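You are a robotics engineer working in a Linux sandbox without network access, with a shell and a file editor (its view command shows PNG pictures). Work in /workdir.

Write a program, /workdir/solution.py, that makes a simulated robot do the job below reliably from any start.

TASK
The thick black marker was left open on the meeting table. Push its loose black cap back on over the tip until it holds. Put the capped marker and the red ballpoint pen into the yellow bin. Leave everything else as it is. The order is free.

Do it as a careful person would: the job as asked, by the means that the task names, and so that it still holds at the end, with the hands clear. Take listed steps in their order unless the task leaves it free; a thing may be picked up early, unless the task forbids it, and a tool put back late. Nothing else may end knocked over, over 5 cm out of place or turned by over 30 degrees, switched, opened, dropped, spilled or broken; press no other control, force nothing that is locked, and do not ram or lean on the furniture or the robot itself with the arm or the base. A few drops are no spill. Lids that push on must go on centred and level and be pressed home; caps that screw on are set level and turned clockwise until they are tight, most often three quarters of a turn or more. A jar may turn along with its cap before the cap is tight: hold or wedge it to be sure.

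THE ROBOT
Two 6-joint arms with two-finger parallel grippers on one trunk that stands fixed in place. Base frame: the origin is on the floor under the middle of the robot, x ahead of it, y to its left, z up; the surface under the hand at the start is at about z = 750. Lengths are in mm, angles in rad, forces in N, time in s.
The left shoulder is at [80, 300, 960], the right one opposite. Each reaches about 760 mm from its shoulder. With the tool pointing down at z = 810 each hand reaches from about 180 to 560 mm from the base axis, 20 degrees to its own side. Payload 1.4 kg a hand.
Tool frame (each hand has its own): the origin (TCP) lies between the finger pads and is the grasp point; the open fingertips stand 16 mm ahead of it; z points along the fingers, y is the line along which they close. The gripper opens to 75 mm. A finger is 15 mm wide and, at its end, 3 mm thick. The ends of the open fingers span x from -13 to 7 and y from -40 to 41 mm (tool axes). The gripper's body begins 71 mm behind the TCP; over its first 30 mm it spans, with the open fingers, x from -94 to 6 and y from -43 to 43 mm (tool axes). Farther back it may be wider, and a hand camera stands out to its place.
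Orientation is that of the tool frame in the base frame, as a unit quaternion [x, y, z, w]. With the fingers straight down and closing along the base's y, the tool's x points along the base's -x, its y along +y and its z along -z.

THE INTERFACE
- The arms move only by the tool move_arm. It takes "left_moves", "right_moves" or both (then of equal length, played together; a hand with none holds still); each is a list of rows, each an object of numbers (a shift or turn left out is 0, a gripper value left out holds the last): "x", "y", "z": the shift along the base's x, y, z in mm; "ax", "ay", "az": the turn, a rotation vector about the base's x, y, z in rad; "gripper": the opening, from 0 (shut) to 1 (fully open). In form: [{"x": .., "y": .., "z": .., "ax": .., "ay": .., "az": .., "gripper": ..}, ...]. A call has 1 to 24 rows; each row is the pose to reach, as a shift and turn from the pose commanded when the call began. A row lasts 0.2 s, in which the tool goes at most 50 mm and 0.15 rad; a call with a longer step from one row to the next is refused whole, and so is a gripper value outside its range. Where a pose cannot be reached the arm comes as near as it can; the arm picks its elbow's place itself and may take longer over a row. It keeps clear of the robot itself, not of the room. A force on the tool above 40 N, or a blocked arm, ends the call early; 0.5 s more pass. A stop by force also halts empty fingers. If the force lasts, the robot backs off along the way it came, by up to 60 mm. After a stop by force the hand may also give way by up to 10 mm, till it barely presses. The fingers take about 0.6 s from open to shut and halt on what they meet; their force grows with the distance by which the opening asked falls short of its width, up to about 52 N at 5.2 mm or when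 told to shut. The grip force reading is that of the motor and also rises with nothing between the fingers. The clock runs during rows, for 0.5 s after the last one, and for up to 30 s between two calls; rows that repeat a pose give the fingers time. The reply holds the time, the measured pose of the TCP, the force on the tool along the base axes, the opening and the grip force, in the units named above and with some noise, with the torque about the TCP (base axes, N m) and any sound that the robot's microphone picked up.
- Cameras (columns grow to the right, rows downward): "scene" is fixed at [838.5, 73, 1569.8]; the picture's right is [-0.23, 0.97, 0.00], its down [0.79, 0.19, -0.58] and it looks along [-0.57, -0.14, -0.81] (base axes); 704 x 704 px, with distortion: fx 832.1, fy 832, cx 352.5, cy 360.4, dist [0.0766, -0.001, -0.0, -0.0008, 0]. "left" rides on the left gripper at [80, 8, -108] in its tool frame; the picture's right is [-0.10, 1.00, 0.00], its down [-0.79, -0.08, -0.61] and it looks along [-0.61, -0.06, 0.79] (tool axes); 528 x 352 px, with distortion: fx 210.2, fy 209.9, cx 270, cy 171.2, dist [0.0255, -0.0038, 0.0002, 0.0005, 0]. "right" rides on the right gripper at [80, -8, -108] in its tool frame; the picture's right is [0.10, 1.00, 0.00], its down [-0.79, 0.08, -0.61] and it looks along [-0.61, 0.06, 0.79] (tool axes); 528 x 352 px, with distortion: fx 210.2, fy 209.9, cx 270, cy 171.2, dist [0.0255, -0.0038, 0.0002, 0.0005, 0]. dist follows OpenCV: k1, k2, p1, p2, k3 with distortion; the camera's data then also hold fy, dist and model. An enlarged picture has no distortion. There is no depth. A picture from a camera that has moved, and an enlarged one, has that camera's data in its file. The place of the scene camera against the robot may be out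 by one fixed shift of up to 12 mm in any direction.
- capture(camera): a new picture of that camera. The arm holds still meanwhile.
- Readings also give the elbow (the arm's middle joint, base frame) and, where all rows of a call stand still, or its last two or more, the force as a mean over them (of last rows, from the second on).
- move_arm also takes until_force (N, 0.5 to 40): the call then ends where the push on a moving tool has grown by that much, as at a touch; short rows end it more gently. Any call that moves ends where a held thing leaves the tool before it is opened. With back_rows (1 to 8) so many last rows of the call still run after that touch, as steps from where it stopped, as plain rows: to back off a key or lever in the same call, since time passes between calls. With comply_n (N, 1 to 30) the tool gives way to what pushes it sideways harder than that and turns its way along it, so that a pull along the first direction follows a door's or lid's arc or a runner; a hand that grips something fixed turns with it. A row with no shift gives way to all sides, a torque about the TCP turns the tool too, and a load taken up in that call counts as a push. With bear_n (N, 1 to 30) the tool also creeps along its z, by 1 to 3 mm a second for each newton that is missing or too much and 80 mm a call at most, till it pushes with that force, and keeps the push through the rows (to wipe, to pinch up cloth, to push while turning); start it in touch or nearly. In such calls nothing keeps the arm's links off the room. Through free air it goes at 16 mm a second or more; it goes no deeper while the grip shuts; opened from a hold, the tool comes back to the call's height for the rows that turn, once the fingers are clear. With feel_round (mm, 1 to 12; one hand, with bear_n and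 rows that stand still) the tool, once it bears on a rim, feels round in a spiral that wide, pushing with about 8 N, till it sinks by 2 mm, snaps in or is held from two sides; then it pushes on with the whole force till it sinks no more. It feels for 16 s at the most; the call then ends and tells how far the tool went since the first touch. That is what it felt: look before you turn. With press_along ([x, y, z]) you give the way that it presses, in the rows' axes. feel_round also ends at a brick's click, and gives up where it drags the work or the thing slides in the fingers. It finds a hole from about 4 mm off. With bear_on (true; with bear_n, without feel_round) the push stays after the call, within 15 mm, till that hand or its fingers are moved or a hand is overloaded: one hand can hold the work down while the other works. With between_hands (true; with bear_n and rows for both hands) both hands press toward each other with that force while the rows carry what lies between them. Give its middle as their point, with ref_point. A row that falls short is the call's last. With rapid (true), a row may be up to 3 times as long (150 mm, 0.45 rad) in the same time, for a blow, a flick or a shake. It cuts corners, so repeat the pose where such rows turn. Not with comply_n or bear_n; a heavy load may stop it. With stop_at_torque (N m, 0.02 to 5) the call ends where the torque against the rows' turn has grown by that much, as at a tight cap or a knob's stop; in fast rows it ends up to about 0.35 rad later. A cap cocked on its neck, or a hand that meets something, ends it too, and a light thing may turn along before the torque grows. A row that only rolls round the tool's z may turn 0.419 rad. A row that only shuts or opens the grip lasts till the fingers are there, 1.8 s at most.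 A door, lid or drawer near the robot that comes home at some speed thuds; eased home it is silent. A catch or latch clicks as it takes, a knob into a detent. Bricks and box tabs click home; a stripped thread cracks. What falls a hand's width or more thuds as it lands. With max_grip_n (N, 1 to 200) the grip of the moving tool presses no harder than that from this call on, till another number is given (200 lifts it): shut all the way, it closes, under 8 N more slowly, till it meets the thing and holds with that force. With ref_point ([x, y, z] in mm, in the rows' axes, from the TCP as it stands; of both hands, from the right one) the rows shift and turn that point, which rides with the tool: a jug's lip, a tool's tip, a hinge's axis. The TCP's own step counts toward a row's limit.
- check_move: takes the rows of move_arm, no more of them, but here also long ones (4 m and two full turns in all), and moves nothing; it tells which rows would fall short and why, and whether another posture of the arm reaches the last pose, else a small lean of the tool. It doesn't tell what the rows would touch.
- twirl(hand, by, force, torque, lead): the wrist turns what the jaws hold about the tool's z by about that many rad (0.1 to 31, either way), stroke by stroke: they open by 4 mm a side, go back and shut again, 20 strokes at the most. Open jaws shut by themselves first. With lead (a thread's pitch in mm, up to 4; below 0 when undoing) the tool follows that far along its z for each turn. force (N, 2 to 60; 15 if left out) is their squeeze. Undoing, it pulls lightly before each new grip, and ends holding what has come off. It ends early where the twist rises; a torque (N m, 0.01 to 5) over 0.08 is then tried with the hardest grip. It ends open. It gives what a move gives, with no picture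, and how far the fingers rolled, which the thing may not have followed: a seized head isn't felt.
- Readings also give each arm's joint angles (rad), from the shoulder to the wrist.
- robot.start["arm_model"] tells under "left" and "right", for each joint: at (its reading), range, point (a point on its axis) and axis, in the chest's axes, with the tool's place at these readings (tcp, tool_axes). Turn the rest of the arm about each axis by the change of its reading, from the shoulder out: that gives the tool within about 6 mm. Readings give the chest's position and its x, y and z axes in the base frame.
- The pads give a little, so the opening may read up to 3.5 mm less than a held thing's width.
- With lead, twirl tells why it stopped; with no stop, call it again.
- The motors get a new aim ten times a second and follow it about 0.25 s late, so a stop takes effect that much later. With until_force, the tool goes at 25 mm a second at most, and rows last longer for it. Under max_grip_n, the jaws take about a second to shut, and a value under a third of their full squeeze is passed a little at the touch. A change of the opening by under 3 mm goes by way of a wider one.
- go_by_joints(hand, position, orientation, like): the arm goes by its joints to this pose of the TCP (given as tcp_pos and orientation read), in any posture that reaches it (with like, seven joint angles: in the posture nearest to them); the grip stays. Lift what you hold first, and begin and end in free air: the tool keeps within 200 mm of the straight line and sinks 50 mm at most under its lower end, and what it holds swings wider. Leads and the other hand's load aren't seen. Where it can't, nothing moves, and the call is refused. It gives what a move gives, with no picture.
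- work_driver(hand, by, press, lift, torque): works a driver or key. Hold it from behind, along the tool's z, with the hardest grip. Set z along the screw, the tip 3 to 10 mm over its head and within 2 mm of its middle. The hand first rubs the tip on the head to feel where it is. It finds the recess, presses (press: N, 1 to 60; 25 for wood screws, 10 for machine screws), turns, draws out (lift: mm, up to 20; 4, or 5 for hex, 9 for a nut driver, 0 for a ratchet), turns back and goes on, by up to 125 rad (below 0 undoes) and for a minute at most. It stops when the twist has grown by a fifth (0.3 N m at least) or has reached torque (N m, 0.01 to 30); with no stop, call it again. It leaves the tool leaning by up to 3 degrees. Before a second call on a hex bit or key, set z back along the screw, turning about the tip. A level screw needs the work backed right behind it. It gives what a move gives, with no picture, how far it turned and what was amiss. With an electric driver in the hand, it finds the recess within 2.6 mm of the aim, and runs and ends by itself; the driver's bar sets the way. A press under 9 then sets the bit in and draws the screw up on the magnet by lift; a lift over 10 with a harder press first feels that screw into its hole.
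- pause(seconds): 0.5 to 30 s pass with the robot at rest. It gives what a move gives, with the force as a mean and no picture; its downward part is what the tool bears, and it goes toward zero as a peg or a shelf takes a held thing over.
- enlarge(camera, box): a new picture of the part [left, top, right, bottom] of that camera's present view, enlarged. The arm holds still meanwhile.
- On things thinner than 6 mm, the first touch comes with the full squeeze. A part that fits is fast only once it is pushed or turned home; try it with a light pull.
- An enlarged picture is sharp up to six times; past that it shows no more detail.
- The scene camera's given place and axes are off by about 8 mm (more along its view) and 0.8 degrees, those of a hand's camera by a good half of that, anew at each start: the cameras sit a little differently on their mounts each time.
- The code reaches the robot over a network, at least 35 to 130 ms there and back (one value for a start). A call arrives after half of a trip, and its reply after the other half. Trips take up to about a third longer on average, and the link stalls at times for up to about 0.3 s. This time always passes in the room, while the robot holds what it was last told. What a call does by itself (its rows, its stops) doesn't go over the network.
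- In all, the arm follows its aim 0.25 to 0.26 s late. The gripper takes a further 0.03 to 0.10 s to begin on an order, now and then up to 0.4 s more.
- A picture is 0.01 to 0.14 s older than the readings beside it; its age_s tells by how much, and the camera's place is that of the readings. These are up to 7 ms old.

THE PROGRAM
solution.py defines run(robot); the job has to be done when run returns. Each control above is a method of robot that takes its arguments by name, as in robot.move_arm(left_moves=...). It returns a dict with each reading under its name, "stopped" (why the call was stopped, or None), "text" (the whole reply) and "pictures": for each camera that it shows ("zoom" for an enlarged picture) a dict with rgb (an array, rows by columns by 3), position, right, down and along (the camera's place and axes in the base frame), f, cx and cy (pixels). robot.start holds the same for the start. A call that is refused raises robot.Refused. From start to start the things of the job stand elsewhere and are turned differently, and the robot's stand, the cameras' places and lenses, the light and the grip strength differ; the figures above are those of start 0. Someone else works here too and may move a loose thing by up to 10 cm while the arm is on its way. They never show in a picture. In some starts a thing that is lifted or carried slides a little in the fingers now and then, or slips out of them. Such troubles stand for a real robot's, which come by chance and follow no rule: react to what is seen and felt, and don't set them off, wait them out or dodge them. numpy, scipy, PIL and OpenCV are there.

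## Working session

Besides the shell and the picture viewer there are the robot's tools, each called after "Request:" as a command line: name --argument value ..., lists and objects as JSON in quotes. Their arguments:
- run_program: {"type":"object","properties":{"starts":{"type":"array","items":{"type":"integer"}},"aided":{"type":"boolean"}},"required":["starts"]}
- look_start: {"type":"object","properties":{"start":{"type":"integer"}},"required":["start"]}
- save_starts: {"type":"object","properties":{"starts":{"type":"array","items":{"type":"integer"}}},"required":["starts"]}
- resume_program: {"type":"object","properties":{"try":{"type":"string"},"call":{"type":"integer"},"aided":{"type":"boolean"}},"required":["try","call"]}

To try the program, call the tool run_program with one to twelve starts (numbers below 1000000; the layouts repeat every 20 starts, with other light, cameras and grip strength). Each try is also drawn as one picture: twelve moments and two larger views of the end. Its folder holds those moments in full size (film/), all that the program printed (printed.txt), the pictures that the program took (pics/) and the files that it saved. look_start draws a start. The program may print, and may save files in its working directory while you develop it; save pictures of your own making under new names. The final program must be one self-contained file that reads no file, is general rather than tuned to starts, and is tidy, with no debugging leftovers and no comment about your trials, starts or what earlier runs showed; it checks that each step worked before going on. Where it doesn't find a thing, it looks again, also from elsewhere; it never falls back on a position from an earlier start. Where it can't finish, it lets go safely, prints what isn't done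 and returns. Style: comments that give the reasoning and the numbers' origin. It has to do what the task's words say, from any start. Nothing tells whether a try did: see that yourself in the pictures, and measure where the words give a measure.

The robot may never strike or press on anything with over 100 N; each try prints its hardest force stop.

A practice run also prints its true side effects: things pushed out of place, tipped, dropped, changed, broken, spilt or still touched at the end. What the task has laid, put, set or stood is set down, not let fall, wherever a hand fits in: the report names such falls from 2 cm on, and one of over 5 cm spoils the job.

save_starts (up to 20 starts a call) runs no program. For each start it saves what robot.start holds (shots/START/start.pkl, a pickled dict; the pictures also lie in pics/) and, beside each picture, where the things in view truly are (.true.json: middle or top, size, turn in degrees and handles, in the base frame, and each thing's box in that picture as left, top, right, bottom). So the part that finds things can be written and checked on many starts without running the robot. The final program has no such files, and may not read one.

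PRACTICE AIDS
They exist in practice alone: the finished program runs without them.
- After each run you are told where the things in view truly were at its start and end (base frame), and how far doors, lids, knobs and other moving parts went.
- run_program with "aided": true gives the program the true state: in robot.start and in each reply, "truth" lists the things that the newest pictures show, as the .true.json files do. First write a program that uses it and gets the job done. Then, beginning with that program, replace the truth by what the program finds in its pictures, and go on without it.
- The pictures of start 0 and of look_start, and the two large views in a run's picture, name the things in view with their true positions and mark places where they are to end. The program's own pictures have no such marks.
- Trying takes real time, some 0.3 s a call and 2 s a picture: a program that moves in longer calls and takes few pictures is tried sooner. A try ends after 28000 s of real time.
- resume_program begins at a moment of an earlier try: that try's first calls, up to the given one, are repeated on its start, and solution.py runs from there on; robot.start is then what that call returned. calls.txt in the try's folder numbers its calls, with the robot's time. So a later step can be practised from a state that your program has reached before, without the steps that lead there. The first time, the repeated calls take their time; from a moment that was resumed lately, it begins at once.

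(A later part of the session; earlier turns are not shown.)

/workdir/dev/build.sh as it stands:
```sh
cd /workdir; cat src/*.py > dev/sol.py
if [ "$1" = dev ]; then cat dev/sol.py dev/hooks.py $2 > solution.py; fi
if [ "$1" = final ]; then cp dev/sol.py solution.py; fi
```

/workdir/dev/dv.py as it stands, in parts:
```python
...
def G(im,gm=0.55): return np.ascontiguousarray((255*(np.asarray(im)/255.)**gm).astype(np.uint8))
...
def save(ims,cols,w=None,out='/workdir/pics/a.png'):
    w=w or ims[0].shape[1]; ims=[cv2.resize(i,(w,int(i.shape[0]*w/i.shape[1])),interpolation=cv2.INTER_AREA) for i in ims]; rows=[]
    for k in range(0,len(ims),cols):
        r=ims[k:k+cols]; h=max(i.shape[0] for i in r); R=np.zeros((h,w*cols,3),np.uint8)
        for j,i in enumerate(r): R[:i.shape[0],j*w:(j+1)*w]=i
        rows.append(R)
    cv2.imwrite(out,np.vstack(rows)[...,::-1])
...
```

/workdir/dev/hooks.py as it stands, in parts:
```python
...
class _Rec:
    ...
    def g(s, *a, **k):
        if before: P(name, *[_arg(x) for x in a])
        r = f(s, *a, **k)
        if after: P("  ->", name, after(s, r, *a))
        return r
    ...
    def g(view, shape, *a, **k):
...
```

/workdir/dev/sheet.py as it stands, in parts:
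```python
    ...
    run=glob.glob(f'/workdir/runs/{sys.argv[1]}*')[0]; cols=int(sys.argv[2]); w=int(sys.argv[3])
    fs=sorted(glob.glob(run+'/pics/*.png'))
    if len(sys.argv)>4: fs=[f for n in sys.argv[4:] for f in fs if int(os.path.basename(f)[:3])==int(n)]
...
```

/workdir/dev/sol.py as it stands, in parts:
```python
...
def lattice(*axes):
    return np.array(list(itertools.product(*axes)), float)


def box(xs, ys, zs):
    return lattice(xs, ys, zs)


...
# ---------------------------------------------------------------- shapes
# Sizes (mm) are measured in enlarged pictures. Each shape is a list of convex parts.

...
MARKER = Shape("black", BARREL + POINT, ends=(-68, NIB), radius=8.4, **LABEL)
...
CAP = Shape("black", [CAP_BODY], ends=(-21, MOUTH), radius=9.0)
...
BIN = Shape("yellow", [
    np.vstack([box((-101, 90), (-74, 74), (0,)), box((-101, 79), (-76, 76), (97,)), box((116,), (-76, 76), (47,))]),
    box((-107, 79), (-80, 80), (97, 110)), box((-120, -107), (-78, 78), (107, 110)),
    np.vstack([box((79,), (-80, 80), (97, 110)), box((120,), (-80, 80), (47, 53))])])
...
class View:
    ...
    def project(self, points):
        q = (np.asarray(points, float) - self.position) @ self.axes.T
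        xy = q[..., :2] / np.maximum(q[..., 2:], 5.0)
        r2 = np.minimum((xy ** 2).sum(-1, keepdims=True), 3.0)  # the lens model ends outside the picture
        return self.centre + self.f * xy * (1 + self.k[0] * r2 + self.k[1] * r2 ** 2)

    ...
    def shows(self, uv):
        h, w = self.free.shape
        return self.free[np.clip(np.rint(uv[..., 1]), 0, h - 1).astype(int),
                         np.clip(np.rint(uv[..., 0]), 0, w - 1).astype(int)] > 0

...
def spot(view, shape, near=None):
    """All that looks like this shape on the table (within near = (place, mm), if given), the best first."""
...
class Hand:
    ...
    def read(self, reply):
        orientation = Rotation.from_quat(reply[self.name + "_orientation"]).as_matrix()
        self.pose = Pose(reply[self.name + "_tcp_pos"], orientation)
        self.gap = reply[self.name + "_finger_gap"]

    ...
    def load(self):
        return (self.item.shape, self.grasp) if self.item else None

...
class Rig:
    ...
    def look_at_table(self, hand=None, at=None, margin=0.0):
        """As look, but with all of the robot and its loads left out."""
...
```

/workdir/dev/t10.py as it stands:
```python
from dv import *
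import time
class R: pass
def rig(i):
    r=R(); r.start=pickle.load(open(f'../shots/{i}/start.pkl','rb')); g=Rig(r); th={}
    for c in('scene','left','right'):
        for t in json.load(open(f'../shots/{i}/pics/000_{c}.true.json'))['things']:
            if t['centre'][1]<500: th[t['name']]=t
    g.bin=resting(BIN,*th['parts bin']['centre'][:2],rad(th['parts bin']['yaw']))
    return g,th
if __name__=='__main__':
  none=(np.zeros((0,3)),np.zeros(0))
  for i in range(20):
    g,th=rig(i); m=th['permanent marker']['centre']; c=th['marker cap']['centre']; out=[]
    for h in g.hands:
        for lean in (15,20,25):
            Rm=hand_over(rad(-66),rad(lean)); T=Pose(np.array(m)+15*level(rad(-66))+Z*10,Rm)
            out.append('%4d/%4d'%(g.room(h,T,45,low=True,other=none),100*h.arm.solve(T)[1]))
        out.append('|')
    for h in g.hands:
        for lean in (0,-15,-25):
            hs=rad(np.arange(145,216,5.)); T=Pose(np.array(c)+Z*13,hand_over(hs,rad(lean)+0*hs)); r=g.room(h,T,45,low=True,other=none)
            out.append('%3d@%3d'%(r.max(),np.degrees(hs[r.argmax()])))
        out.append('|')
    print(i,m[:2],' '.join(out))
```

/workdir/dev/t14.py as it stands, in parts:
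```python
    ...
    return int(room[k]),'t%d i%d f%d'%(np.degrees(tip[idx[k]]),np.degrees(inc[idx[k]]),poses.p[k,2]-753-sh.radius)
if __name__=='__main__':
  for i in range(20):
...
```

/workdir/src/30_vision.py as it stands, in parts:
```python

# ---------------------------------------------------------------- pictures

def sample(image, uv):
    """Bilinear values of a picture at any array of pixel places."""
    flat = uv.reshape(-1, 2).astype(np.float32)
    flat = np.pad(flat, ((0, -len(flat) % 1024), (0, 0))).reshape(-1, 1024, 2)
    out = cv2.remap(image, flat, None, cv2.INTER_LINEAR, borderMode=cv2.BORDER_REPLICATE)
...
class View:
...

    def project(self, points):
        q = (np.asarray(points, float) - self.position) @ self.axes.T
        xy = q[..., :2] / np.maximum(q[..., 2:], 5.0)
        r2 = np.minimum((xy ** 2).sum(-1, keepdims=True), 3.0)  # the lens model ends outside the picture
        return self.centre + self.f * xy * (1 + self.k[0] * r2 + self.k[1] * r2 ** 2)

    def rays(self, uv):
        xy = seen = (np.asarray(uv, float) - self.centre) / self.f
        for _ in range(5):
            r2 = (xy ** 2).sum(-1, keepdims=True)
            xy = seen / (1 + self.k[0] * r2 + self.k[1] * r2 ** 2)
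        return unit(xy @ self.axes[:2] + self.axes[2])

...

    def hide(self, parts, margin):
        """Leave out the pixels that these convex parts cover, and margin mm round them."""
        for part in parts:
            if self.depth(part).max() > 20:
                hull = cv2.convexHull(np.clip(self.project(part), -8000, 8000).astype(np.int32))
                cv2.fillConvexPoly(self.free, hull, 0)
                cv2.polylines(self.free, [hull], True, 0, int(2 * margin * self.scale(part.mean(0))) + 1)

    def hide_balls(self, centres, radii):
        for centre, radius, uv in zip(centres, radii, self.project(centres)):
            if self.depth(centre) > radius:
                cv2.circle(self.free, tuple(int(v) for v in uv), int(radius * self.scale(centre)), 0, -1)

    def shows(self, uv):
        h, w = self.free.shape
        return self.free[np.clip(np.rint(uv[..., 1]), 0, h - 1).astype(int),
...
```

```bash
cd /workdir && cat > dev/rp.py <<'E'
"""Offline access to a recorded run: python rp.py RUN  (replay), or import and use Rec."""
import sys,glob,pickle,os,json
import numpy as np, cv2
class Refused(Exception): pass
class End(BaseException): pass
def rundir(run):
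    return [d for d in sorted(glob.glob(f'/workdir/runs/{run}*'))][0]
class Rec:
    def __init__(s,run):
        s.dir=rundir(run); s.log=pickle.load(open(s.dir+'/rec.pkl','rb'))
        fs=sorted(glob.glob(s.dir+'/pics/*.png'),key=lambda f:int(os.path.basename(f).split('_')[0]))
        s.files={}
        first=[f for f in fs if os.path.basename(f).startswith('000_')]; rest=[f for f in fs if f not in first]
        s.files[0]={os.path.basename(f)[4:-4]:f for f in first}; k=0
        for n,(name,kw,r) in enumerate(s.log):
            if n and r.get('pictures'):
                s.files[n]={}
                for c in r['pictures']:
                    if k<len(rest): s.files[n][c]=rest[k]
                    k+=1
    def reply(s,n):
        r=dict(s.log[n][2])
        if r.get('pictures'):
            r['pictures']={c:{**p,'rgb':np.ascontiguousarray(cv2.imread(s.files[n][c])[...,::-1])} for c,p in r['pictures'].items()}
        return r
class Fake:
    Refused=Refused
    def __init__(s,rec,stop=10**9): s.rec=rec; s.n=0; s.stop=stop; s.start=rec.reply(0)
    def __getattr__(s,name):
        def call(**kw):
            s.n+=1
            if s.n>=len(s.rec.log) or s.n>s.stop: raise End('end of record')
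            was=s.rec.log[s.n][0]
            if was!=name:
                if {was,name}=={'capture','enlarge'}:
                    r=s.rec.reply(s.n); p=list(r['pictures'].values())[0]; r['pictures']={'zoom':p,kw['camera']:p}; return r
                raise End(f'diverged at {s.n}: recorded {was}, asked {name}')
            return s.rec.reply(s.n)
        return call
def replay(run,show=(),stop=None,src=None,cols=3,w=600):
    rec=Rec(run); g={'__name__':'sol','_REPLAY':True}
    code=open(src or rec.dir+'/solution.py').read() if src!='new' else open('/workdir/dev/sol.py').read()+open('/workdir/dev/hooks.py').read()
    exec(compile(code,'sol','exec'),g); ims={}
    import dv
    def _SHOW(name,view,shape,r,args):
        n=g['_STATE']['n']
        if n not in show: return
        key=(n,id(view))
        if key not in ims:
            im=dv.G(view.rgb); im[view.free==0]=(im[view.free==0]*0.75+np.array([0,0,60])).astype(np.uint8)
            cv2.putText(im,str(n),(3,14),0,0.5,(255,255,0)); ims[key]=[im,view,[]]
        for x in (r[:3] if isinstance(r,list) else [r]):
            if x is not None: ims[key][2].append((x.score*min(1,x.seen*2),shape,getattr(x,'seeming',x.pose),name))
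    g['_SHOW']=_SHOW
    g['run'](Fake(rec,stop or (max(show) if show else 10**9)))
    out=[]
    for im,view,fits in ims.values():
        best={}
        for f in sorted(fits,key=lambda f:f[0]): best[(f[1].ends,f[3]=='spot')]=f
        for _,shape,pose,name in best.values():
            P,nn=g['outline'](view,shape,pose,2.0); uv=view.project(pose(P))
            for u,ok in zip(uv,view.shows(uv)):
                if abs(u).max()<5000: cv2.circle(im,(int(round(u[0])),int(round(u[1]))),1,((255,128,0) if name=='spot' else (255,0,0)) if ok else (0,0,255),-1)
        out.append(im)
    if out: dv.save(out,cols,w)
if __name__=='__main__':
    a=sys.argv[2:]; new='new' in a; a=[x for x in a if x!='new']; opt={k:int(v) for k,v in (x.split('=') for x in a if '=' in x)}
    replay(sys.argv[1],[int(x) for x in a if '=' not in x],src='new' if new else None,**opt)
E
cd dev && python3 rp.py 008 11 14 98 99 100 147 148 > /tmp/o.txt; tail -8 /tmp/o.txt | cut -c1-160
```

```text
  File "sol", line 820, in send
  File "sol", line 797, in move
  File "sol", line 1612, in call
  File "/workdir/dev/rp.py", line 32, in call
    if s.n>=len(s.rec.log) or s.n>s.stop: raise End('end of record')
                                          ^^^^^^^^^^^^^^^^^^^^^^^^^^
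End: end of record
148  196.7 END real 22 cpu 28
```

View /workdir/pics/a.png

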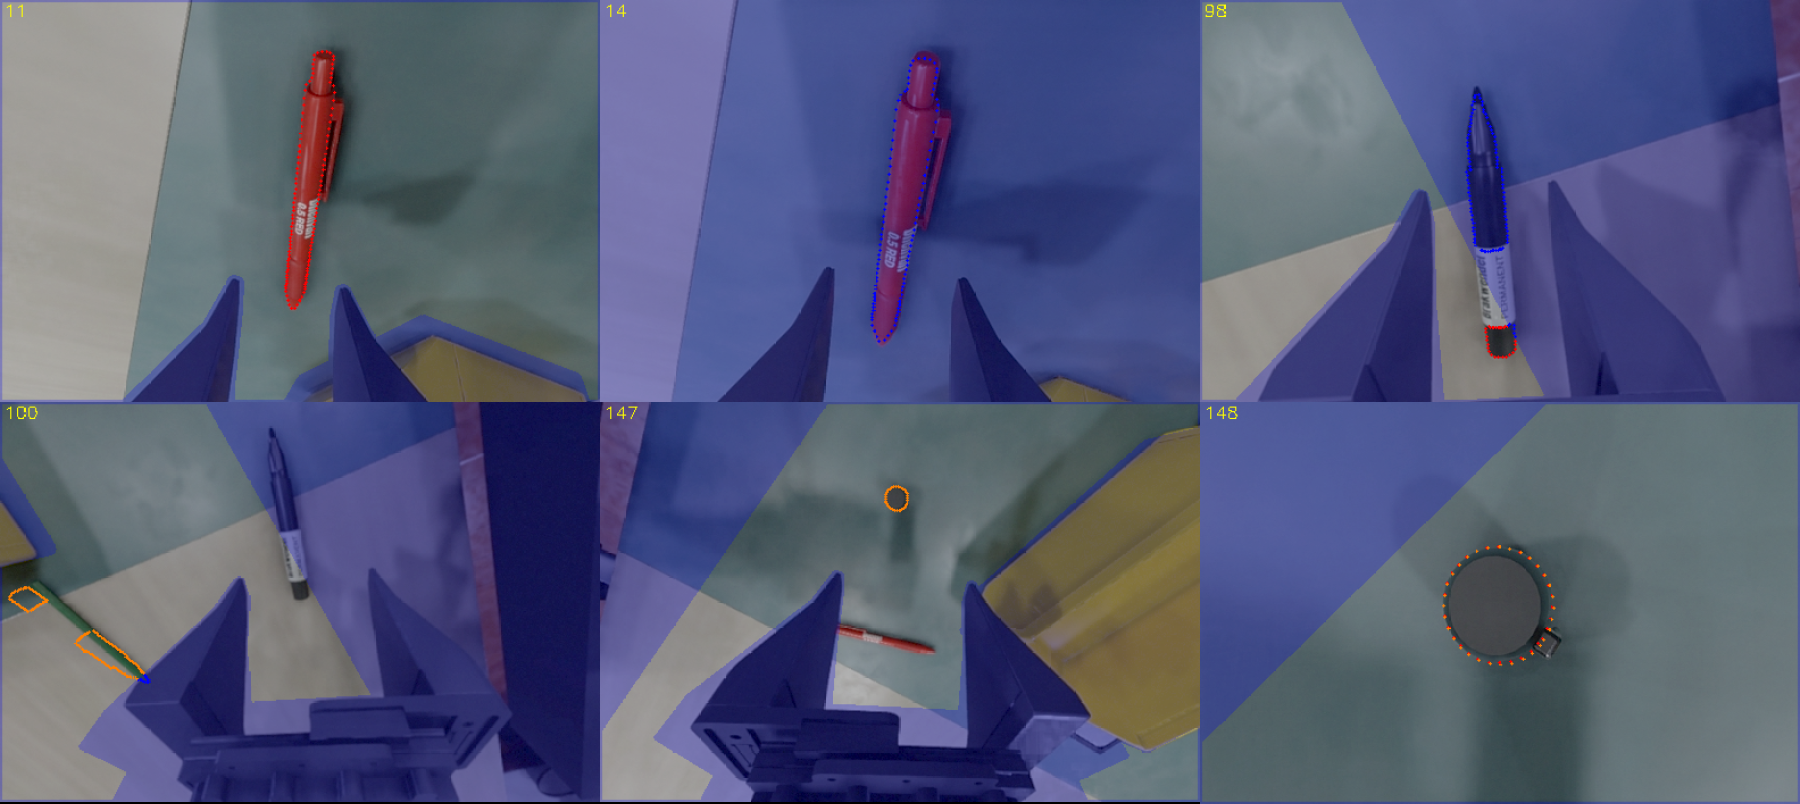

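```bash
cd /workdir/dev && python3 - <<'E'
from rp import *
r=Rec('008')
for n in list(range(159,170))+[325,326,327,329,340,347,348]:
    name,kw,o=r.log[n]
    if name!='move_arm': continue
    rows=kw['right_moves']; print(n,len(rows),{k:round(v,2) for k,v in rows[-1].items()},o['right_tcp_pos'],o['right_joint angles'],o['stopped'])
    print('    ',[l for l in o['text'].splitlines() if not l.startswith(('left_','right_','chest','time'))])
print(r.log[0][2]['arm_model']['right']['range'])
E
```

```text
159 22 {'x': -71.84, 'y': 134.19, 'z': -49.47, 'ax': -1.03, 'ay': -0.75, 'az': 2.04} [569.8, -174.4, 848.0] [0.234, 1.093, 0.0, 0.679, 1.114, 1.559, 0.04] None
     ["right joints allow a turn about the tool's z of: [2.094, -2.094]"]
160 22 {'x': -0.58, 'y': 150.36, 'z': 82.79, 'ax': -1.24, 'ay': 0.15, 'az': 2.07} [568.0, -23.1, 925.2] [0.742, 1.072, 0.0, 0.726, 1.082, 2.272, -1.871] None
     ["right joints allow a turn about the tool's z of: [0.349, -0.175]"]
161 3 {'x': -2.02, 'y': 11.2, 'z': -19.64, 'ax': -0.08, 'ay': -0.01, 'az': 0.08} [566.2, -11.5, 902.4] [0.764, 1.072, 0.0, 0.845, 0.949, 2.316, -1.969] None
     ["right joints allow a turn about the tool's z of: [0.524, 0.0]"]
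164 22 {'x': -9.61, 'y': -43.89, 'z': 13.5, 'ax': 1.36, 'ay': -0.21, 'az': -1.68} [562.8, -31.4, 992.0] [0.737, 1.121, 0.0, 0.356, 1.374, 2.258, -1.733] None
     ["right hand out of reach, approached as far as the arm can: row 6 (row 6: the arm can't take that pose from this posture; short by 2.0 mm and 0.052 rad)", "right joints allow a turn about the tool's z of: [0.0, 0.0]"]
165 22 {'x': 2.83, 'y': -6.84, 'z': -77.79, 'ax': 1.48, 'ay': -0.11, 'az': -2.09} [561.7, -32.1, 995.7] [0.738, 1.127, 0.0, 0.326, 1.389, 2.257, -1.7] None
     ["right hand out of reach, approached as far as the arm can: row 1 (row 1: the arm can't take that pose from this posture; short by 3.0 mm and 0.087 rad)", "right joints allow a turn about the tool's z of: [0.0, -0.349]"]
166 22 {'x': 6.76, 'y': -3.39, 'z': -79.87, 'ax': 1.51, 'ay': -0.08, 'az': -2.17} [560.6, -32.2, 996.3] [0.738, 1.138, 0.0, 0.298, 1.408, 2.251, -1.682] None
     ["right hand out of reach, approached as far as the arm can: row 1 (row 1: the arm can't take that pose from this posture; short by 3.0 mm and 0.105 rad)", "right joints allow a turn about the tool's z of: [0.0, -0.349]"]
167 22 {'x': 11.09, 'y': -0.75, 'z': -78.35, 'ax': 1.54, 'ay': -0.06, 'az': -2.26} [560.3, -33.4, 991.5] [0.737, 1.129, 0.0, 0.333, 1.391, 2.251, -1.667] None
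     ["right hand out of reach, approached as far as the arm can: row 1 (row 1: the arm can't take that pose from this posture; short by 3.0 mm and 0.105 rad)", "right joints allow a turn about the tool's z of: [0.0, -0.349]"]
168 22 {'x': 14.33, 'y': 2.6, 'z': -67.87, 'ax': 1.49, 'ay': -0.06, 'az': -2.26} [559.3, -34.9, 992.5] [0.735, 1.166, 0.0, 0.251, 1.442, 2.246, -1.649] None
     ["right hand out of reach, approached as far as the arm can: row 1 (row 1: the arm can't take that pose from this posture; short by 3.0 mm and 0.105 rad)", "right joints allow a turn about the tool's z of: [0.0, -0.349]"]
169 22 {'x': 15.29, 'y': 4.03, 'z': -68.83, 'ax': 1.48, 'ay': -0.05, 'az': -2.25} [558.7, -35.2, 988.1] [0.735, 1.173, 0.0, 0.253, 1.445, 2.246, -1.644] None
     ["right hand out of reach, approached as far as the arm can: row 1 (row 1: the arm can't take that pose from this posture; short by 3.0 mm and 0.122 rad)", "right joints allow a turn about the tool's z of: [0.0, -0.349]"]
325 22 {'x': 152.34, 'y': 28.37, 'z': 31.32, 'ax': 1.12, 'ay': 0.81, 'az': -2.36} [520.5, -96.2, 919.8] [0.468, 1.169, 0.0, 0.239, 1.518, 1.712, -0.042] None
     ['right hand out of reach, approached as far as the arm can: row 1 (row 1: joint 4 at its end (1 is at the shoulder); short by 7.0 mm and 0.105 rad)', "right joints allow a turn about the tool's z of: [2.094, -2.094]"]
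326 22 {'x': 165.65, 'y': 32.3, 'z': 6.63, 'ax': 1.08, 'ay': 0.79, 'az': -2.36} [520.4, -96.6, 924.5] [0.464, 1.161, 0.0, 0.236, 1.522, 1.71, -0.028] None
     ['right hand out of reach, approached as far as the arm can: row 1 (row 1: joint 4 at its end (1 is at the shoulder); short by 8.0 mm and 0.105 rad)', "right joints allow a turn about the tool's z of: [2.094, -2.094]"]
327 23 {'x': 174.66, 'y': 34.44, 'z': -30.97, 'ax': 1.09, 'ay': 0.79, 'az': -2.34} [520.3, -98.2, 924.2] [0.457, 1.147, 0.0, 0.267, 1.51, 1.7, -0.014] None
     ['right hand out of reach, approached as far as the arm can: row 1 (row 1: joint 4 at its end (1 is at the shoulder); short by 7.0 mm and 0.105 rad)', "right joints allow a turn about the tool's z of: [2.094, -2.094]"]
329 23 {'x': -0.36, 'y': 228.58, 'z': -30.83, 'ax': 0.76, 'ay': 0.93, 'az': -1.87} [515.7, 112.0, 928.2] [0.532, 1.042, 0.0, 0.77, 0.88, 0.997, 2.044] None
     ['right hand out of reach, approached as far as the arm can: row 20 (row 20: joint 6 at its end (1 is at the shoulder); short by 8.0 mm and 0.122 rad)', "right joints allow a turn about the tool's z of: [0.0, -0.349]"]
340 7 {'x': 112.39, 'y': 13.41, 'z': 49.47, 'ax': 0.01, 'ay': 0.01, 'az': -0.53} [468.8, 122.9, 905.0] [0.613, 1.175, 0.0, 0.485, 1.26, 1.098, 2.051] None
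     ['right hand out of reach, approached as far as the arm can: row 5 (row 5: joint 6 at its end (1 is at the shoulder); short by 16.0 mm and 0.087 rad)', "right joints allow a turn about the tool's z of: [0.0, 0.0]"]
347 22 {'x': 102.59, 'y': 27.38, 'z': -24.23, 'ax': -0.13, 'ay': -0.45, 'az': 2.43} [399.5, 95.2, 828.8] [0.965, 1.138, 0.0, 0.696, 1.136, 1.731, -0.684] None
     ["right joints allow a turn about the tool's z of: [2.793, -1.396]"]
348 16 {'x': 44.53, 'y': 93.8, 'z': 15.1, 'ax': -0.59, 'ay': -0.27, 'az': 1.4} [437.9, 181.2, 845.2] [1.082, 1.358, 0.0, 0.36, 1.162, 2.026, -2.053] None
     ['right hand out of reach, approached as far as the arm can: row 14 (row 14: joint 6 at its end (1 is at the shoulder); short by 3.0 mm and 0.07 rad)', "right joints allow a turn about the tool's z of: [0.0, 0.0]"]
[[-2.58309, 3.01942], [-1.53589, 2.05949], [0.0, 0.0], [0.03491, 3.05433], [-1.53589, 1.53589], [0.03491, 3.10669], [-2.05949, 2.05949]]
```

```bash
cd /workdir/dev && python3 - <<'E'
from rp import *
import dv
r=Rec('008')
ims=[]
for n in (148,335,336,337,128,349):
    p=list(r.reply(n)['pictures'].values())[0]; im=dv.G(p['rgb']); cv2.putText(im,str(n),(3,14),0,0.5,(255,255,0)); ims.append(im)
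dv.save(ims,3,640)
E
```

```text
(no output)
```

View /workdir/pics/a.png

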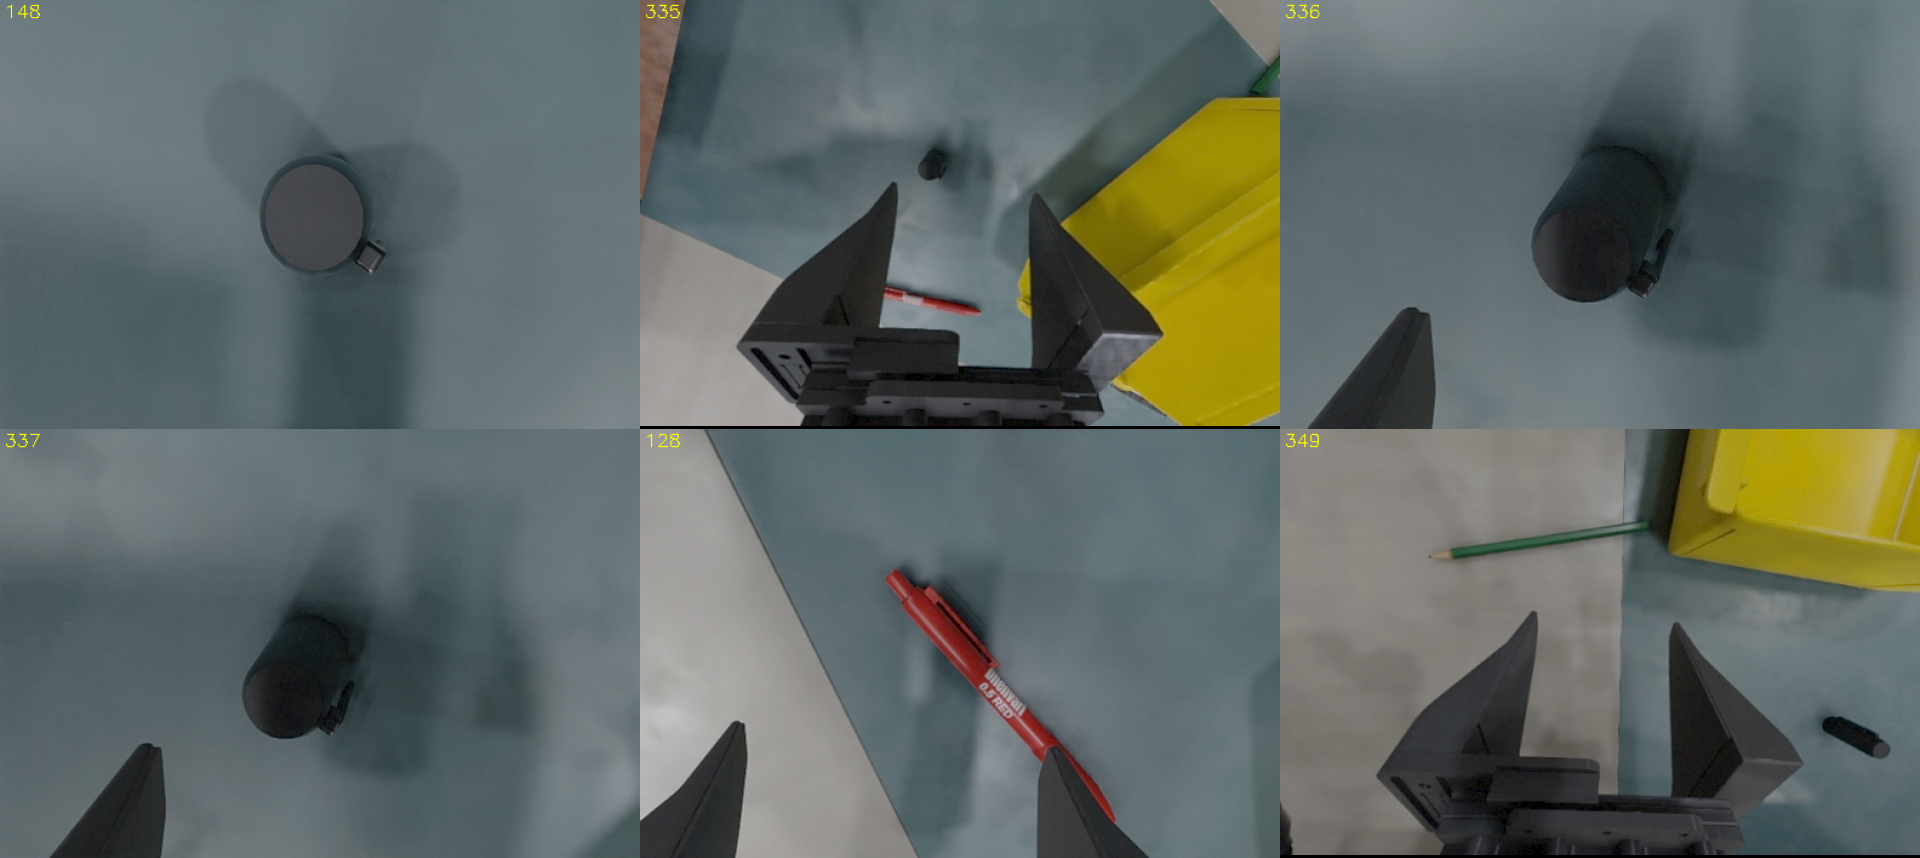

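```bash
cd /workdir/dev && python3 - <<'E'
from rp import *
r=Rec('008')
for n in list(range(79,91))+list(range(138,143)):
    name,kw,o=r.log[n]
    if name!='move_arm': continue
    rows=kw['left_moves']; print(n,len(rows),{k:round(v,2) for k,v in rows[-1].items()},o['left_tcp_pos'],o['left_contact_force'],o['left_finger_gap'],(o['stopped'] or '')[:40],kw.get('until_force'))
    x=[l for l in o['text'].splitlines() if not l.startswith(('left','right','chest','time'))]
    if x: print('    ',x)
E
cat t8.py
```

```text
80 2 {'x': -0.61, 'y': 1.21, 'z': -8.17, 'ax': -0.0, 'ay': 0.0, 'az': 0.01} [369.0, 143.5, 778.5] [-1.0, 1.3, 2.0] 43.2  None
81 2 {'x': -2.91, 'y': 1.81, 'z': -2.97, 'ax': 0.0, 'ay': 0.01, 'az': 0.0} [364.1, 145.2, 773.8] [-1.1, -0.1, 1.1] 43.2  None
82 2 {'x': 1.99, 'y': 0.11, 'z': 1.73, 'ax': -0.01, 'ay': -0.01, 'az': -0.0} [365.2, 144.7, 773.5] [0.4, 0.6, 0.6] 43.2  None
83 6 {'x': 0.89, 'y': 0.61, 'z': -19.97, 'ax': -0.0, 'ay': -0.0, 'az': -0.0} [367.2, 144.7, 766.3] [-0.6, -0.8, 1.2] 43.2 stopped in row 6 (left hand): the force  8
     ["stopped in row 6 (left hand): the force on the tool changed by as much as was asked; the commanded pose now lies on the row's line, as far along as the tool got"]
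84 2 {'gripper': 0.0} [367.0, 144.8, 766.3] [-1.7, 1.4, -0.3] 15.8  None
85 6 {'x': 0.0, 'y': 0.0, 'z': 55.0, 'ax': 0.0, 'ay': 0.0, 'az': 0.0} [365.4, 146.3, 813.7] [0.2, -0.7, -2.0] 15.8  None
87 11 {'x': -75.93, 'y': 13.86, 'z': 11.71, 'ax': 0.06, 'ay': -0.0, 'az': -0.64} [292.1, 159.0, 834.2] [-0.4, 0.8, 1.5] 15.8  None
88 4 {'x': -2.63, 'y': 1.16, 'z': -49.79, 'ax': 0.03, 'ay': 0.02, 'az': -0.01} [289.8, 159.6, 784.9] [0.3, 1.2, 1.6] 15.8  None
89 7 {'x': -0.33, 'y': 0.56, 'z': -22.49, 'ax': 0.0, 'ay': -0.0, 'az': 0.0} [290.9, 158.6, 767.0] [0.2, 0.5, 5.8] 15.8  8
90 2 {'gripper': 0.4} [290.1, 159.4, 766.2] [-1.4, -0.4, 5.5] 29.8  None
139 2 {'x': -0.39, 'y': 0.57, 'z': -9.92, 'ax': 0.01, 'ay': 0.0, 'az': -0.01} [292.9, 154.6, 777.9] [-0.8, -0.7, 1.2] 42.6  None
140 7 {'x': 1.41, 'y': -0.93, 'z': -22.02, 'ax': -0.0, 'ay': -0.01, 'az': -0.0} [293.4, 153.7, 771.4] [0.9, -0.1, 0.4] 42.6 stopped in row 5 (left hand): the force  8
     ["stopped in row 5 (left hand): the force on the tool changed by as much as was asked; the commanded pose now lies on the row's line, as far along as the tool got"]
141 2 {'gripper': 0.0} [295.1, 153.8, 771.0] [-0.3, -0.1, 1.3] 15.9  None
142 6 {'x': 0.0, 'y': 0.0, 'z': 55.0, 'ax': 0.0, 'ay': 0.0, 'az': 0.0} [291.0, 154.6, 822.5] [-0.2, 0.9, -2.5] 15.8  None
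from dv import *
import time
s=pickle.load(open('../shots/0/start.pkl','rb'))
for h in('left','right'):
    A=Arm(s['arm_model'][h],np.array(s['chest position'])); rng=np.random.default_rng(0)
    q=A.at+rng.uniform(-.5,.5,(2000,6))*[2,1,2,1,2,4]; t=time.time(); T=A.forward(q); j,sp,B=A.solve(T); print(h,np.abs(j-q).max(0).round(4),time.time()-t,B.shape, A.solve(A.tool)[2].round().tolist()[-3:])
print(hand_over(np.pi,0.3).round(2).tolist())
TR={'permanent marker':MARKER,'marker cap':CAP}
ims=[]
for i in range(20):
    s=pickle.load(open(f'../shots/{i}/start.pkl','rb')); th={}
    for c in('scene','left','right'):
        for t in json.load(open(f'../shots/{i}/pics/000_{c}.true.json'))['things']:
            if t['centre'][1]<500: th[t['name']]=t
    arms={h:Arm(s['arm_model'][h],np.array(s['chest position'])) for h in OTHER}
    for c in('scene','right') if i%2 else ('scene','left'):
        v=View(s['pictures'][c]); v.hide([PLATE,COLUMN],15); t0=time.time()
        for h in OTHER:
            T=arms[h].tool
            v.hide([T(p) for p in hand_parts(75)],4 if h==c else 15)
        out=[]; im=G(v.rgb)
        f=spot_bin(v,tilt_sigma=.01 if c=='scene' else .05)
        if f: out.append('B %s %d %.2f %.2f'%((f.pose.p[:2]-th['parts bin']['centre'][:2]).round().astype(int),np.degrees(wrap(heading_of(f.pose.axis)-rad(th['parts bin']['yaw']))),f.score,f.seen))
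        for nm,sh in(('permanent marker',MARKER),('ballpoint pen',PEN),('marker cap',CAP)):
            fs=spot(v,sh)
            out.append(nm[0]+':'+' '.join('%d/%s/%.2f'%(np.linalg.norm(f.pose.p[:2]-th[nm]['centre'][:2]),'S' if is_standing(f.pose) else int(np.degrees(heading_of(f.pose.axis))),f.score) for f in fs[:3 if sh is CAP else 2]))
            if sh is MARKER and fs and fs[0].score>.7: v.hide([fs[0].seeming(p) for p in sh.parts+sh.blank],3)
        print(i,c[0],' | '.join(out),'%.1fs'%(time.time()-t0))
```

```bash
cd /workdir && python3 - <<'E'
import re
p='src/30_vision.py'; s=open(p).read()
old=s[s.index("    def project(self, points):"):s.index("    def rays(self, uv):")]
new='''    def distort(self, xy):
        r2 = np.minimum((xy ** 2).sum(-1, keepdims=True), 3.0)  # the lens model ends outside the picture
        return self.centre + self.f * xy * (1 + self.k[0] * r2 + self.k[1] * r2 ** 2)

    def project(self, points):
        q = (np.asarray(points, float) - self.position) @ self.axes.T
        return self.distort(q[..., :2] / np.maximum(q[..., 2:], NEAR))

'''
s=s.replace(old,new)
old=s[s.index("    def hide(self, parts, margin):"):s.index("    def hide_balls(")]
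new='''    def hide(self, parts, margin):
        """Leave out the pixels that these convex parts cover, and margin mm round them."""
        window = (lattice((-9, self.free.shape[1] + 9), (-9, self.free.shape[0] + 9)) - self.centre) / self.f
        for part in parts:
            q = (part - self.position) @ self.axes.T
            q = (q[:, None] + margin * box((-1, 1), (-1, 1), (0,))).reshape(-1, 3)
            a, b = q[q[:, 2] > NEAR, None], q[q[:, 2] <= NEAR]  # cut off what lies behind the camera
            q = np.vstack([a[:, 0], (a + (b - a) * (a[..., 2:] - NEAR) / (a - b)[..., 2:]).reshape(-1, 3)])
            if len(q):
                shadow = cv2.intersectConvexConvex(*(cv2.convexHull((1000 * xy).astype(np.float32))
                                                     for xy in (q[:, :2] / q[:, 2:], window)))[1]
                if shadow is not None:
                    cv2.fillConvexPoly(self.free, np.rint(self.distort(shadow[:, 0] / 1000)).astype(np.int32), 0)

'''
s=s.replace(old,new)
s=s.replace('''# ---------------------------------------------------------------- pictures

''','''# ---------------------------------------------------------------- pictures

NEAR = 15.0  # a camera sees nothing nearer than this


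''')
open(p,'w').write(s)
E
bash dev/build.sh; cd dev; cat > t16.py <<'E'
# colours inside true and false black candidates, start pictures of all layouts
from t10 import *
def inside(view,shape,pose):
    xs=np.r_[-59,np.linspace(0,28,6)] if shape.rings else np.linspace(-13,13,7)
    c=sample(view.rgb,view.project(pose(np.outer(xs,X)))); return c
for i in range(0,20,2):
    g,th=rig(i); st=g.robot.start
    for cam in ('scene','right'):
        class RB:
            def capture(s,camera): return st
        g.robot=RB(); v=g.look_at_table(None if cam=='scene' else g.hands[1]); v.hide([g.bin(p) for p in BIN.parts],25)
        out=[]
        for nm,sh in(('permanent marker',MARKER),('marker cap',CAP)):
            for f in spot(v,sh)[:4]:
                if f.score<.55: continue
                d={k:np.linalg.norm(f.pose.p[:2]-t['centre'][:2]) for k,t in th.items()}; k=min(d,key=d.get)
                c=np.median(inside(v,sh,f.seeming),0); r,gg,b=c
                out.append('%s:%s@%d %.2f %s [%.2f %.2f]'%(nm[0],k[:8],d[k],f.score,c.round().astype(int),(r-gg)/(c.sum()+20),(gg-b)/(c.sum()+20)))
        print(i,cam,' | '.join(out))
        class R2: start=st
        g.robot=R2()
E
python3 t16.py
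```

```text
0 scene p:permanen@15 0.93 [ 9  9 11] [0.01 -0.05] | p:pencil@73 0.68 [37 36 34] [0.00 0.02] | p:pencil@22 0.63 [16 27 18] [-0.14 0.11] | m:permanen@3 0.96 [ 8  9 11] [-0.01 -0.04] | m:marker c@19 0.95 [3 3 4] [-0.01 -0.03] | m:marker c@19 0.90 [2 2 3] [-0.02 -0.03] | m:ballpoin@22 0.80 [97 77 81] [0.07 -0.01]
0 right p:ballpoin@7 0.81 [87 29 30] [0.35 -0.01] | p:ballpoin@28 0.66 [31 42 46] [-0.08 -0.03] | m:ballpoin@17 0.68 [79 61 63] [0.08 -0.01] | m:ballpoin@23 0.65 [61 10 11] [0.49 -0.01] | m:ballpoin@20 0.61 [37 31 35] [0.05 -0.03] | m:ballpoin@27 0.59 [80 48 52] [0.16 -0.02]
2 scene p:permanen@20 0.95 [10  9  9] [0.01 0.01] | p:marker c@19 0.72 [3 4 3] [-0.05 0.03] | p:pencil@42 0.70 [44 52 39] [-0.05 0.08] | m:marker c@32 0.98 [3 4 3] [-0.03 0.03] | m:marker c@24 0.96 [4 6 5] [-0.05 0.03] | m:permanen@31 0.93 [7 7 6] [-0.00 0.03] | m:permanen@36 0.80 [36 30 24] [0.06 0.06]
2 right p:ballpoin@6 0.74 [95 50 49] [0.21 0.00] | p:ballpoin@29 0.62 [42 50 50] [-0.05 -0.00] | p:red pen @31 0.61 [80 16 14] [0.49 0.01] | m:ballpoin@22 0.84 [89 24 24] [0.41 0.00] | m:ballpoin@4 0.77 [93 24 24] [0.43 0.00] | m:ballpoin@36 0.72 [67 11  8] [0.53 0.02] | m:ballpoin@30 0.68 [24 30 30] [-0.06 -0.00]
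4 scene p:permanen@6 0.94 [6 7 8] [-0.03 -0.02] | p:parts bi@149 0.71 [20 21 22] [-0.01 -0.01] | p:pencil@12 0.68 [35 37 31] [-0.01 0.05] | m:marker c@6 0.99 [2 3 2] [-0.04 0.03] | m:marker c@1 0.90 [2 3 3] [-0.03 -0.00] | m:parts bi@141 0.81 [3 2 3] [0.02 -0.02] | m:parts bi@207 0.77 [15 17 17] [-0.02 -0.01]
4 right p:ballpoin@22 0.72 [71 13 13] [0.49 -0.00] | p:red pen @18 0.57 [59 21 22] [0.31 -0.00] | m:ballpoin@32 0.68 [86 15 14] [0.53 0.01] | m:ballpoin@28 0.65 [70 14 12] [0.48 0.02] | m:red pen @28 0.62 [33 36 40] [-0.03 -0.03]
6 scene p:permanen@35 0.94 [ 9 10 10] [-0.01 0.00] | p:cable bo@64 0.72 [20 22 20] [-0.02 0.02] | p:pencil@23 0.70 [50 53 43] [-0.02 0.06] | m:marker c@39 0.97 [3 5 4] [-0.03 0.01] | m:marker c@29 0.97 [4 4 5] [-0.02 -0.00] | m:cable bo@107 0.79 [15 17 18] [-0.03 -0.01] | m:cable bo@121 0.77 [88 88 88] [0.00 0.00]
6 right p:ballpoin@21 0.66 [101  23  19] [0.48 0.02] | m:red pen @33 0.73 [79  9  6] [0.61 0.03] | m:ballpoin@12 0.67 [78 10  7] [0.59 0.03]
8 scene p:permanen@47 0.91 [ 8 10 13] [-0.04 -0.06] | p:parts bi@202 0.72 [24 28 33] [-0.04 -0.05] | p:pencil@275 0.65 [83 90 99] [-0.03 -0.03] | m:marker c@48 0.99 [2 4 4] [-0.06 -0.00] | m:marker c@34 0.97 [3 5 6] [-0.06 -0.03] | m:permanen@16 0.84 [ 8 10 13] [-0.05 -0.05] | m:permanen@17 0.80 [10 13 17] [-0.05 -0.06]
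8 right p:ballpoin@15 0.74 [88 42 45] [0.24 -0.02] | m:marker c@10 0.88 [3 3 4] [-0.03 -0.02] | m:marker c@27 0.70 [2 3 3] [-0.03 -0.00] | m:ballpoin@25 0.69 [75 61 64] [0.06 -0.02] | m:red pen @25 0.63 [29 32 36] [-0.03 -0.03]
10 scene p:permanen@14 0.92 [11 12 11] [-0.02 0.01] | p:ballpoin@14 0.75 [148  55  49] [0.34 0.02] | p:pencil@34 0.69 [38 41 33] [-0.02 0.06] | m:permanen@26 0.93 [10 10  9] [-0.01 0.01] | m:permanen@41 0.86 [81 82 81] [-0.00 0.00] | m:pencil@40 0.76 [49 48 40] [0.00 0.05] | m:permanen@38 0.74 [30 27 23] [0.02 0.04]
10 right m:red pen @25 0.70 [66  7  4] [0.61 0.03] | m:ballpoin@23 0.70 [69  8  6] [0.59 0.02] | m:red pen @35 0.55 [20 29 28] [-0.08 0.00]
12 scene p:permanen@30 0.92 [10 11 14] [-0.03 -0.05] | p:cable bo@70 0.76 [21 24 28] [-0.02 -0.04] | p:cable bo@60 0.71 [26 29 31] [-0.03 -0.02] | m:marker c@23 0.96 [4 5 6] [-0.03 -0.03] | m:marker c@34 0.91 [4 5 6] [-0.03 -0.03] | m:permanen@9 0.85 [ 8  9 11] [-0.02 -0.04] | m:cable bo@113 0.78 [43 46 50] [-0.02 -0.02]
12 right p:ballpoin@11 0.76 [79 10  9] [0.59 0.01] | p:ballpoin@23 0.63 [21 29 33] [-0.08 -0.04] | m:ballpoin@22 0.71 [84 39 43] [0.24 -0.02] | m:ballpoin@36 0.65 [54  7  7] [0.53 -0.00] | m:ballpoin@62 0.59 [24 37 40] [-0.11 -0.03] | m:ballpoin@21 0.59 [30 41 46] [-0.08 -0.04]
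14 scene p:permanen@13 0.95 [13 15 15] [-0.03 -0.01] | p:pencil@16 0.68 [12 30 17] [-0.22 0.17] | p:pencil@26 0.55 [48 52 44] [-0.03 0.05] | m:marker c@15 0.96 [3 4 4] [-0.05 0.01] | m:marker c@25 0.96 [4 5 4] [-0.03 0.01] | m:permanen@22 0.95 [15 16 17] [-0.03 -0.00] | m:permanen@55 0.73 [45 42 39] [0.02 0.02]
14 right p:ballpoin@7 0.72 [72 50 53] [0.11 -0.02] | p:cable bo@116 0.68 [41 47 53] [-0.04 -0.03] | p:ballpoin@25 0.55 [36 43 47] [-0.05 -0.03] | m:ballpoin@29 0.78 [78 24 25] [0.37 -0.01] | m:ballpoin@34 0.71 [43 14 16] [0.31 -0.01] | m:cable bo@123 0.70 [55 59 65] [-0.02 -0.03] | m:cable bo@126 0.67 [36 50 54] [-0.09 -0.03]
16 scene p:ballpoin@38 0.78 [24 28 31] [-0.03 -0.03] | p:parts bi@183 0.76 [23 24 26] [-0.02 -0.02] | p:parts bi@194 0.68 [5 5 6] [-0.02 -0.01] | m:marker c@20 0.99 [6 7 7] [-0.02 -0.01] | m:parts bi@191 0.88 [5 5 5] [-0.00 0.00] | m:red pen @309 0.87 [4 3 3] [0.02 -0.02] | m:parts bi@214 0.77 [3 5 6] [-0.06 -0.03]
16 right p:ballpoin@9 0.79 [89 21 19] [0.46 0.02] | p:marker c@34 0.62 [3 3 4] [-0.01 -0.03] | p:red pen @15 0.55 [22  9  7] [0.23 0.03] | m:marker c@8 0.99 [2 3 3] [-0.02 -0.02] | m:marker c@4 0.98 [2 3 4] [-0.02 -0.03] | m:marker c@29 0.81 [2 3 3] [-0.02 -0.03] | m:ballpoin@20 0.75 [92 70 72] [0.09 -0.01]
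18 scene p:permanen@4 0.93 [15 16 17] [-0.01 -0.01] | p:pencil@22 0.71 [31 34 27] [-0.03 0.06] | p:pencil@27 0.60 [44 47 39] [-0.02 0.05] | m:permanen@20 0.97 [10 11 12] [-0.02 -0.02] | m:permanen@44 0.90 [65 65 66] [0.00 -0.00] | m:permanen@50 0.78 [23 24 25] [-0.01 -0.01] | m:permanen@54 0.62 [48 44 40] [0.03 0.03]
18 right p:ballpoin@8 0.84 [76 12 13] [0.52 -0.01] | p:red pen @32 0.70 [59  5  6] [0.60 -0.01] | m:ballpoin@32 0.84 [45  4  4] [0.56 0.00] | m:ballpoin@9 0.75 [108  56  58] [0.21 -0.01] | m:cable bo@112 0.73 [80 82 86] [-0.01 -0.02] | m:ballpoin@25 0.72 [84 20 19] [0.45 0.00]/workdir/dev/sol.py:232: RuntimeWarning: overflow encountered in square
  r2 = np.minimum((xy ** 2).sum(-1, keepdims=True), 3.0)  # the lens model ends outside the picture
/workdir/dev/sol.py:275: RuntimeWarning: invalid value encountered in cast
  cv2.fillConvexPoly(self.free, np.rint(self.distort(shadow[:, 0] / 1000)).astype(np.int32), 0)
```

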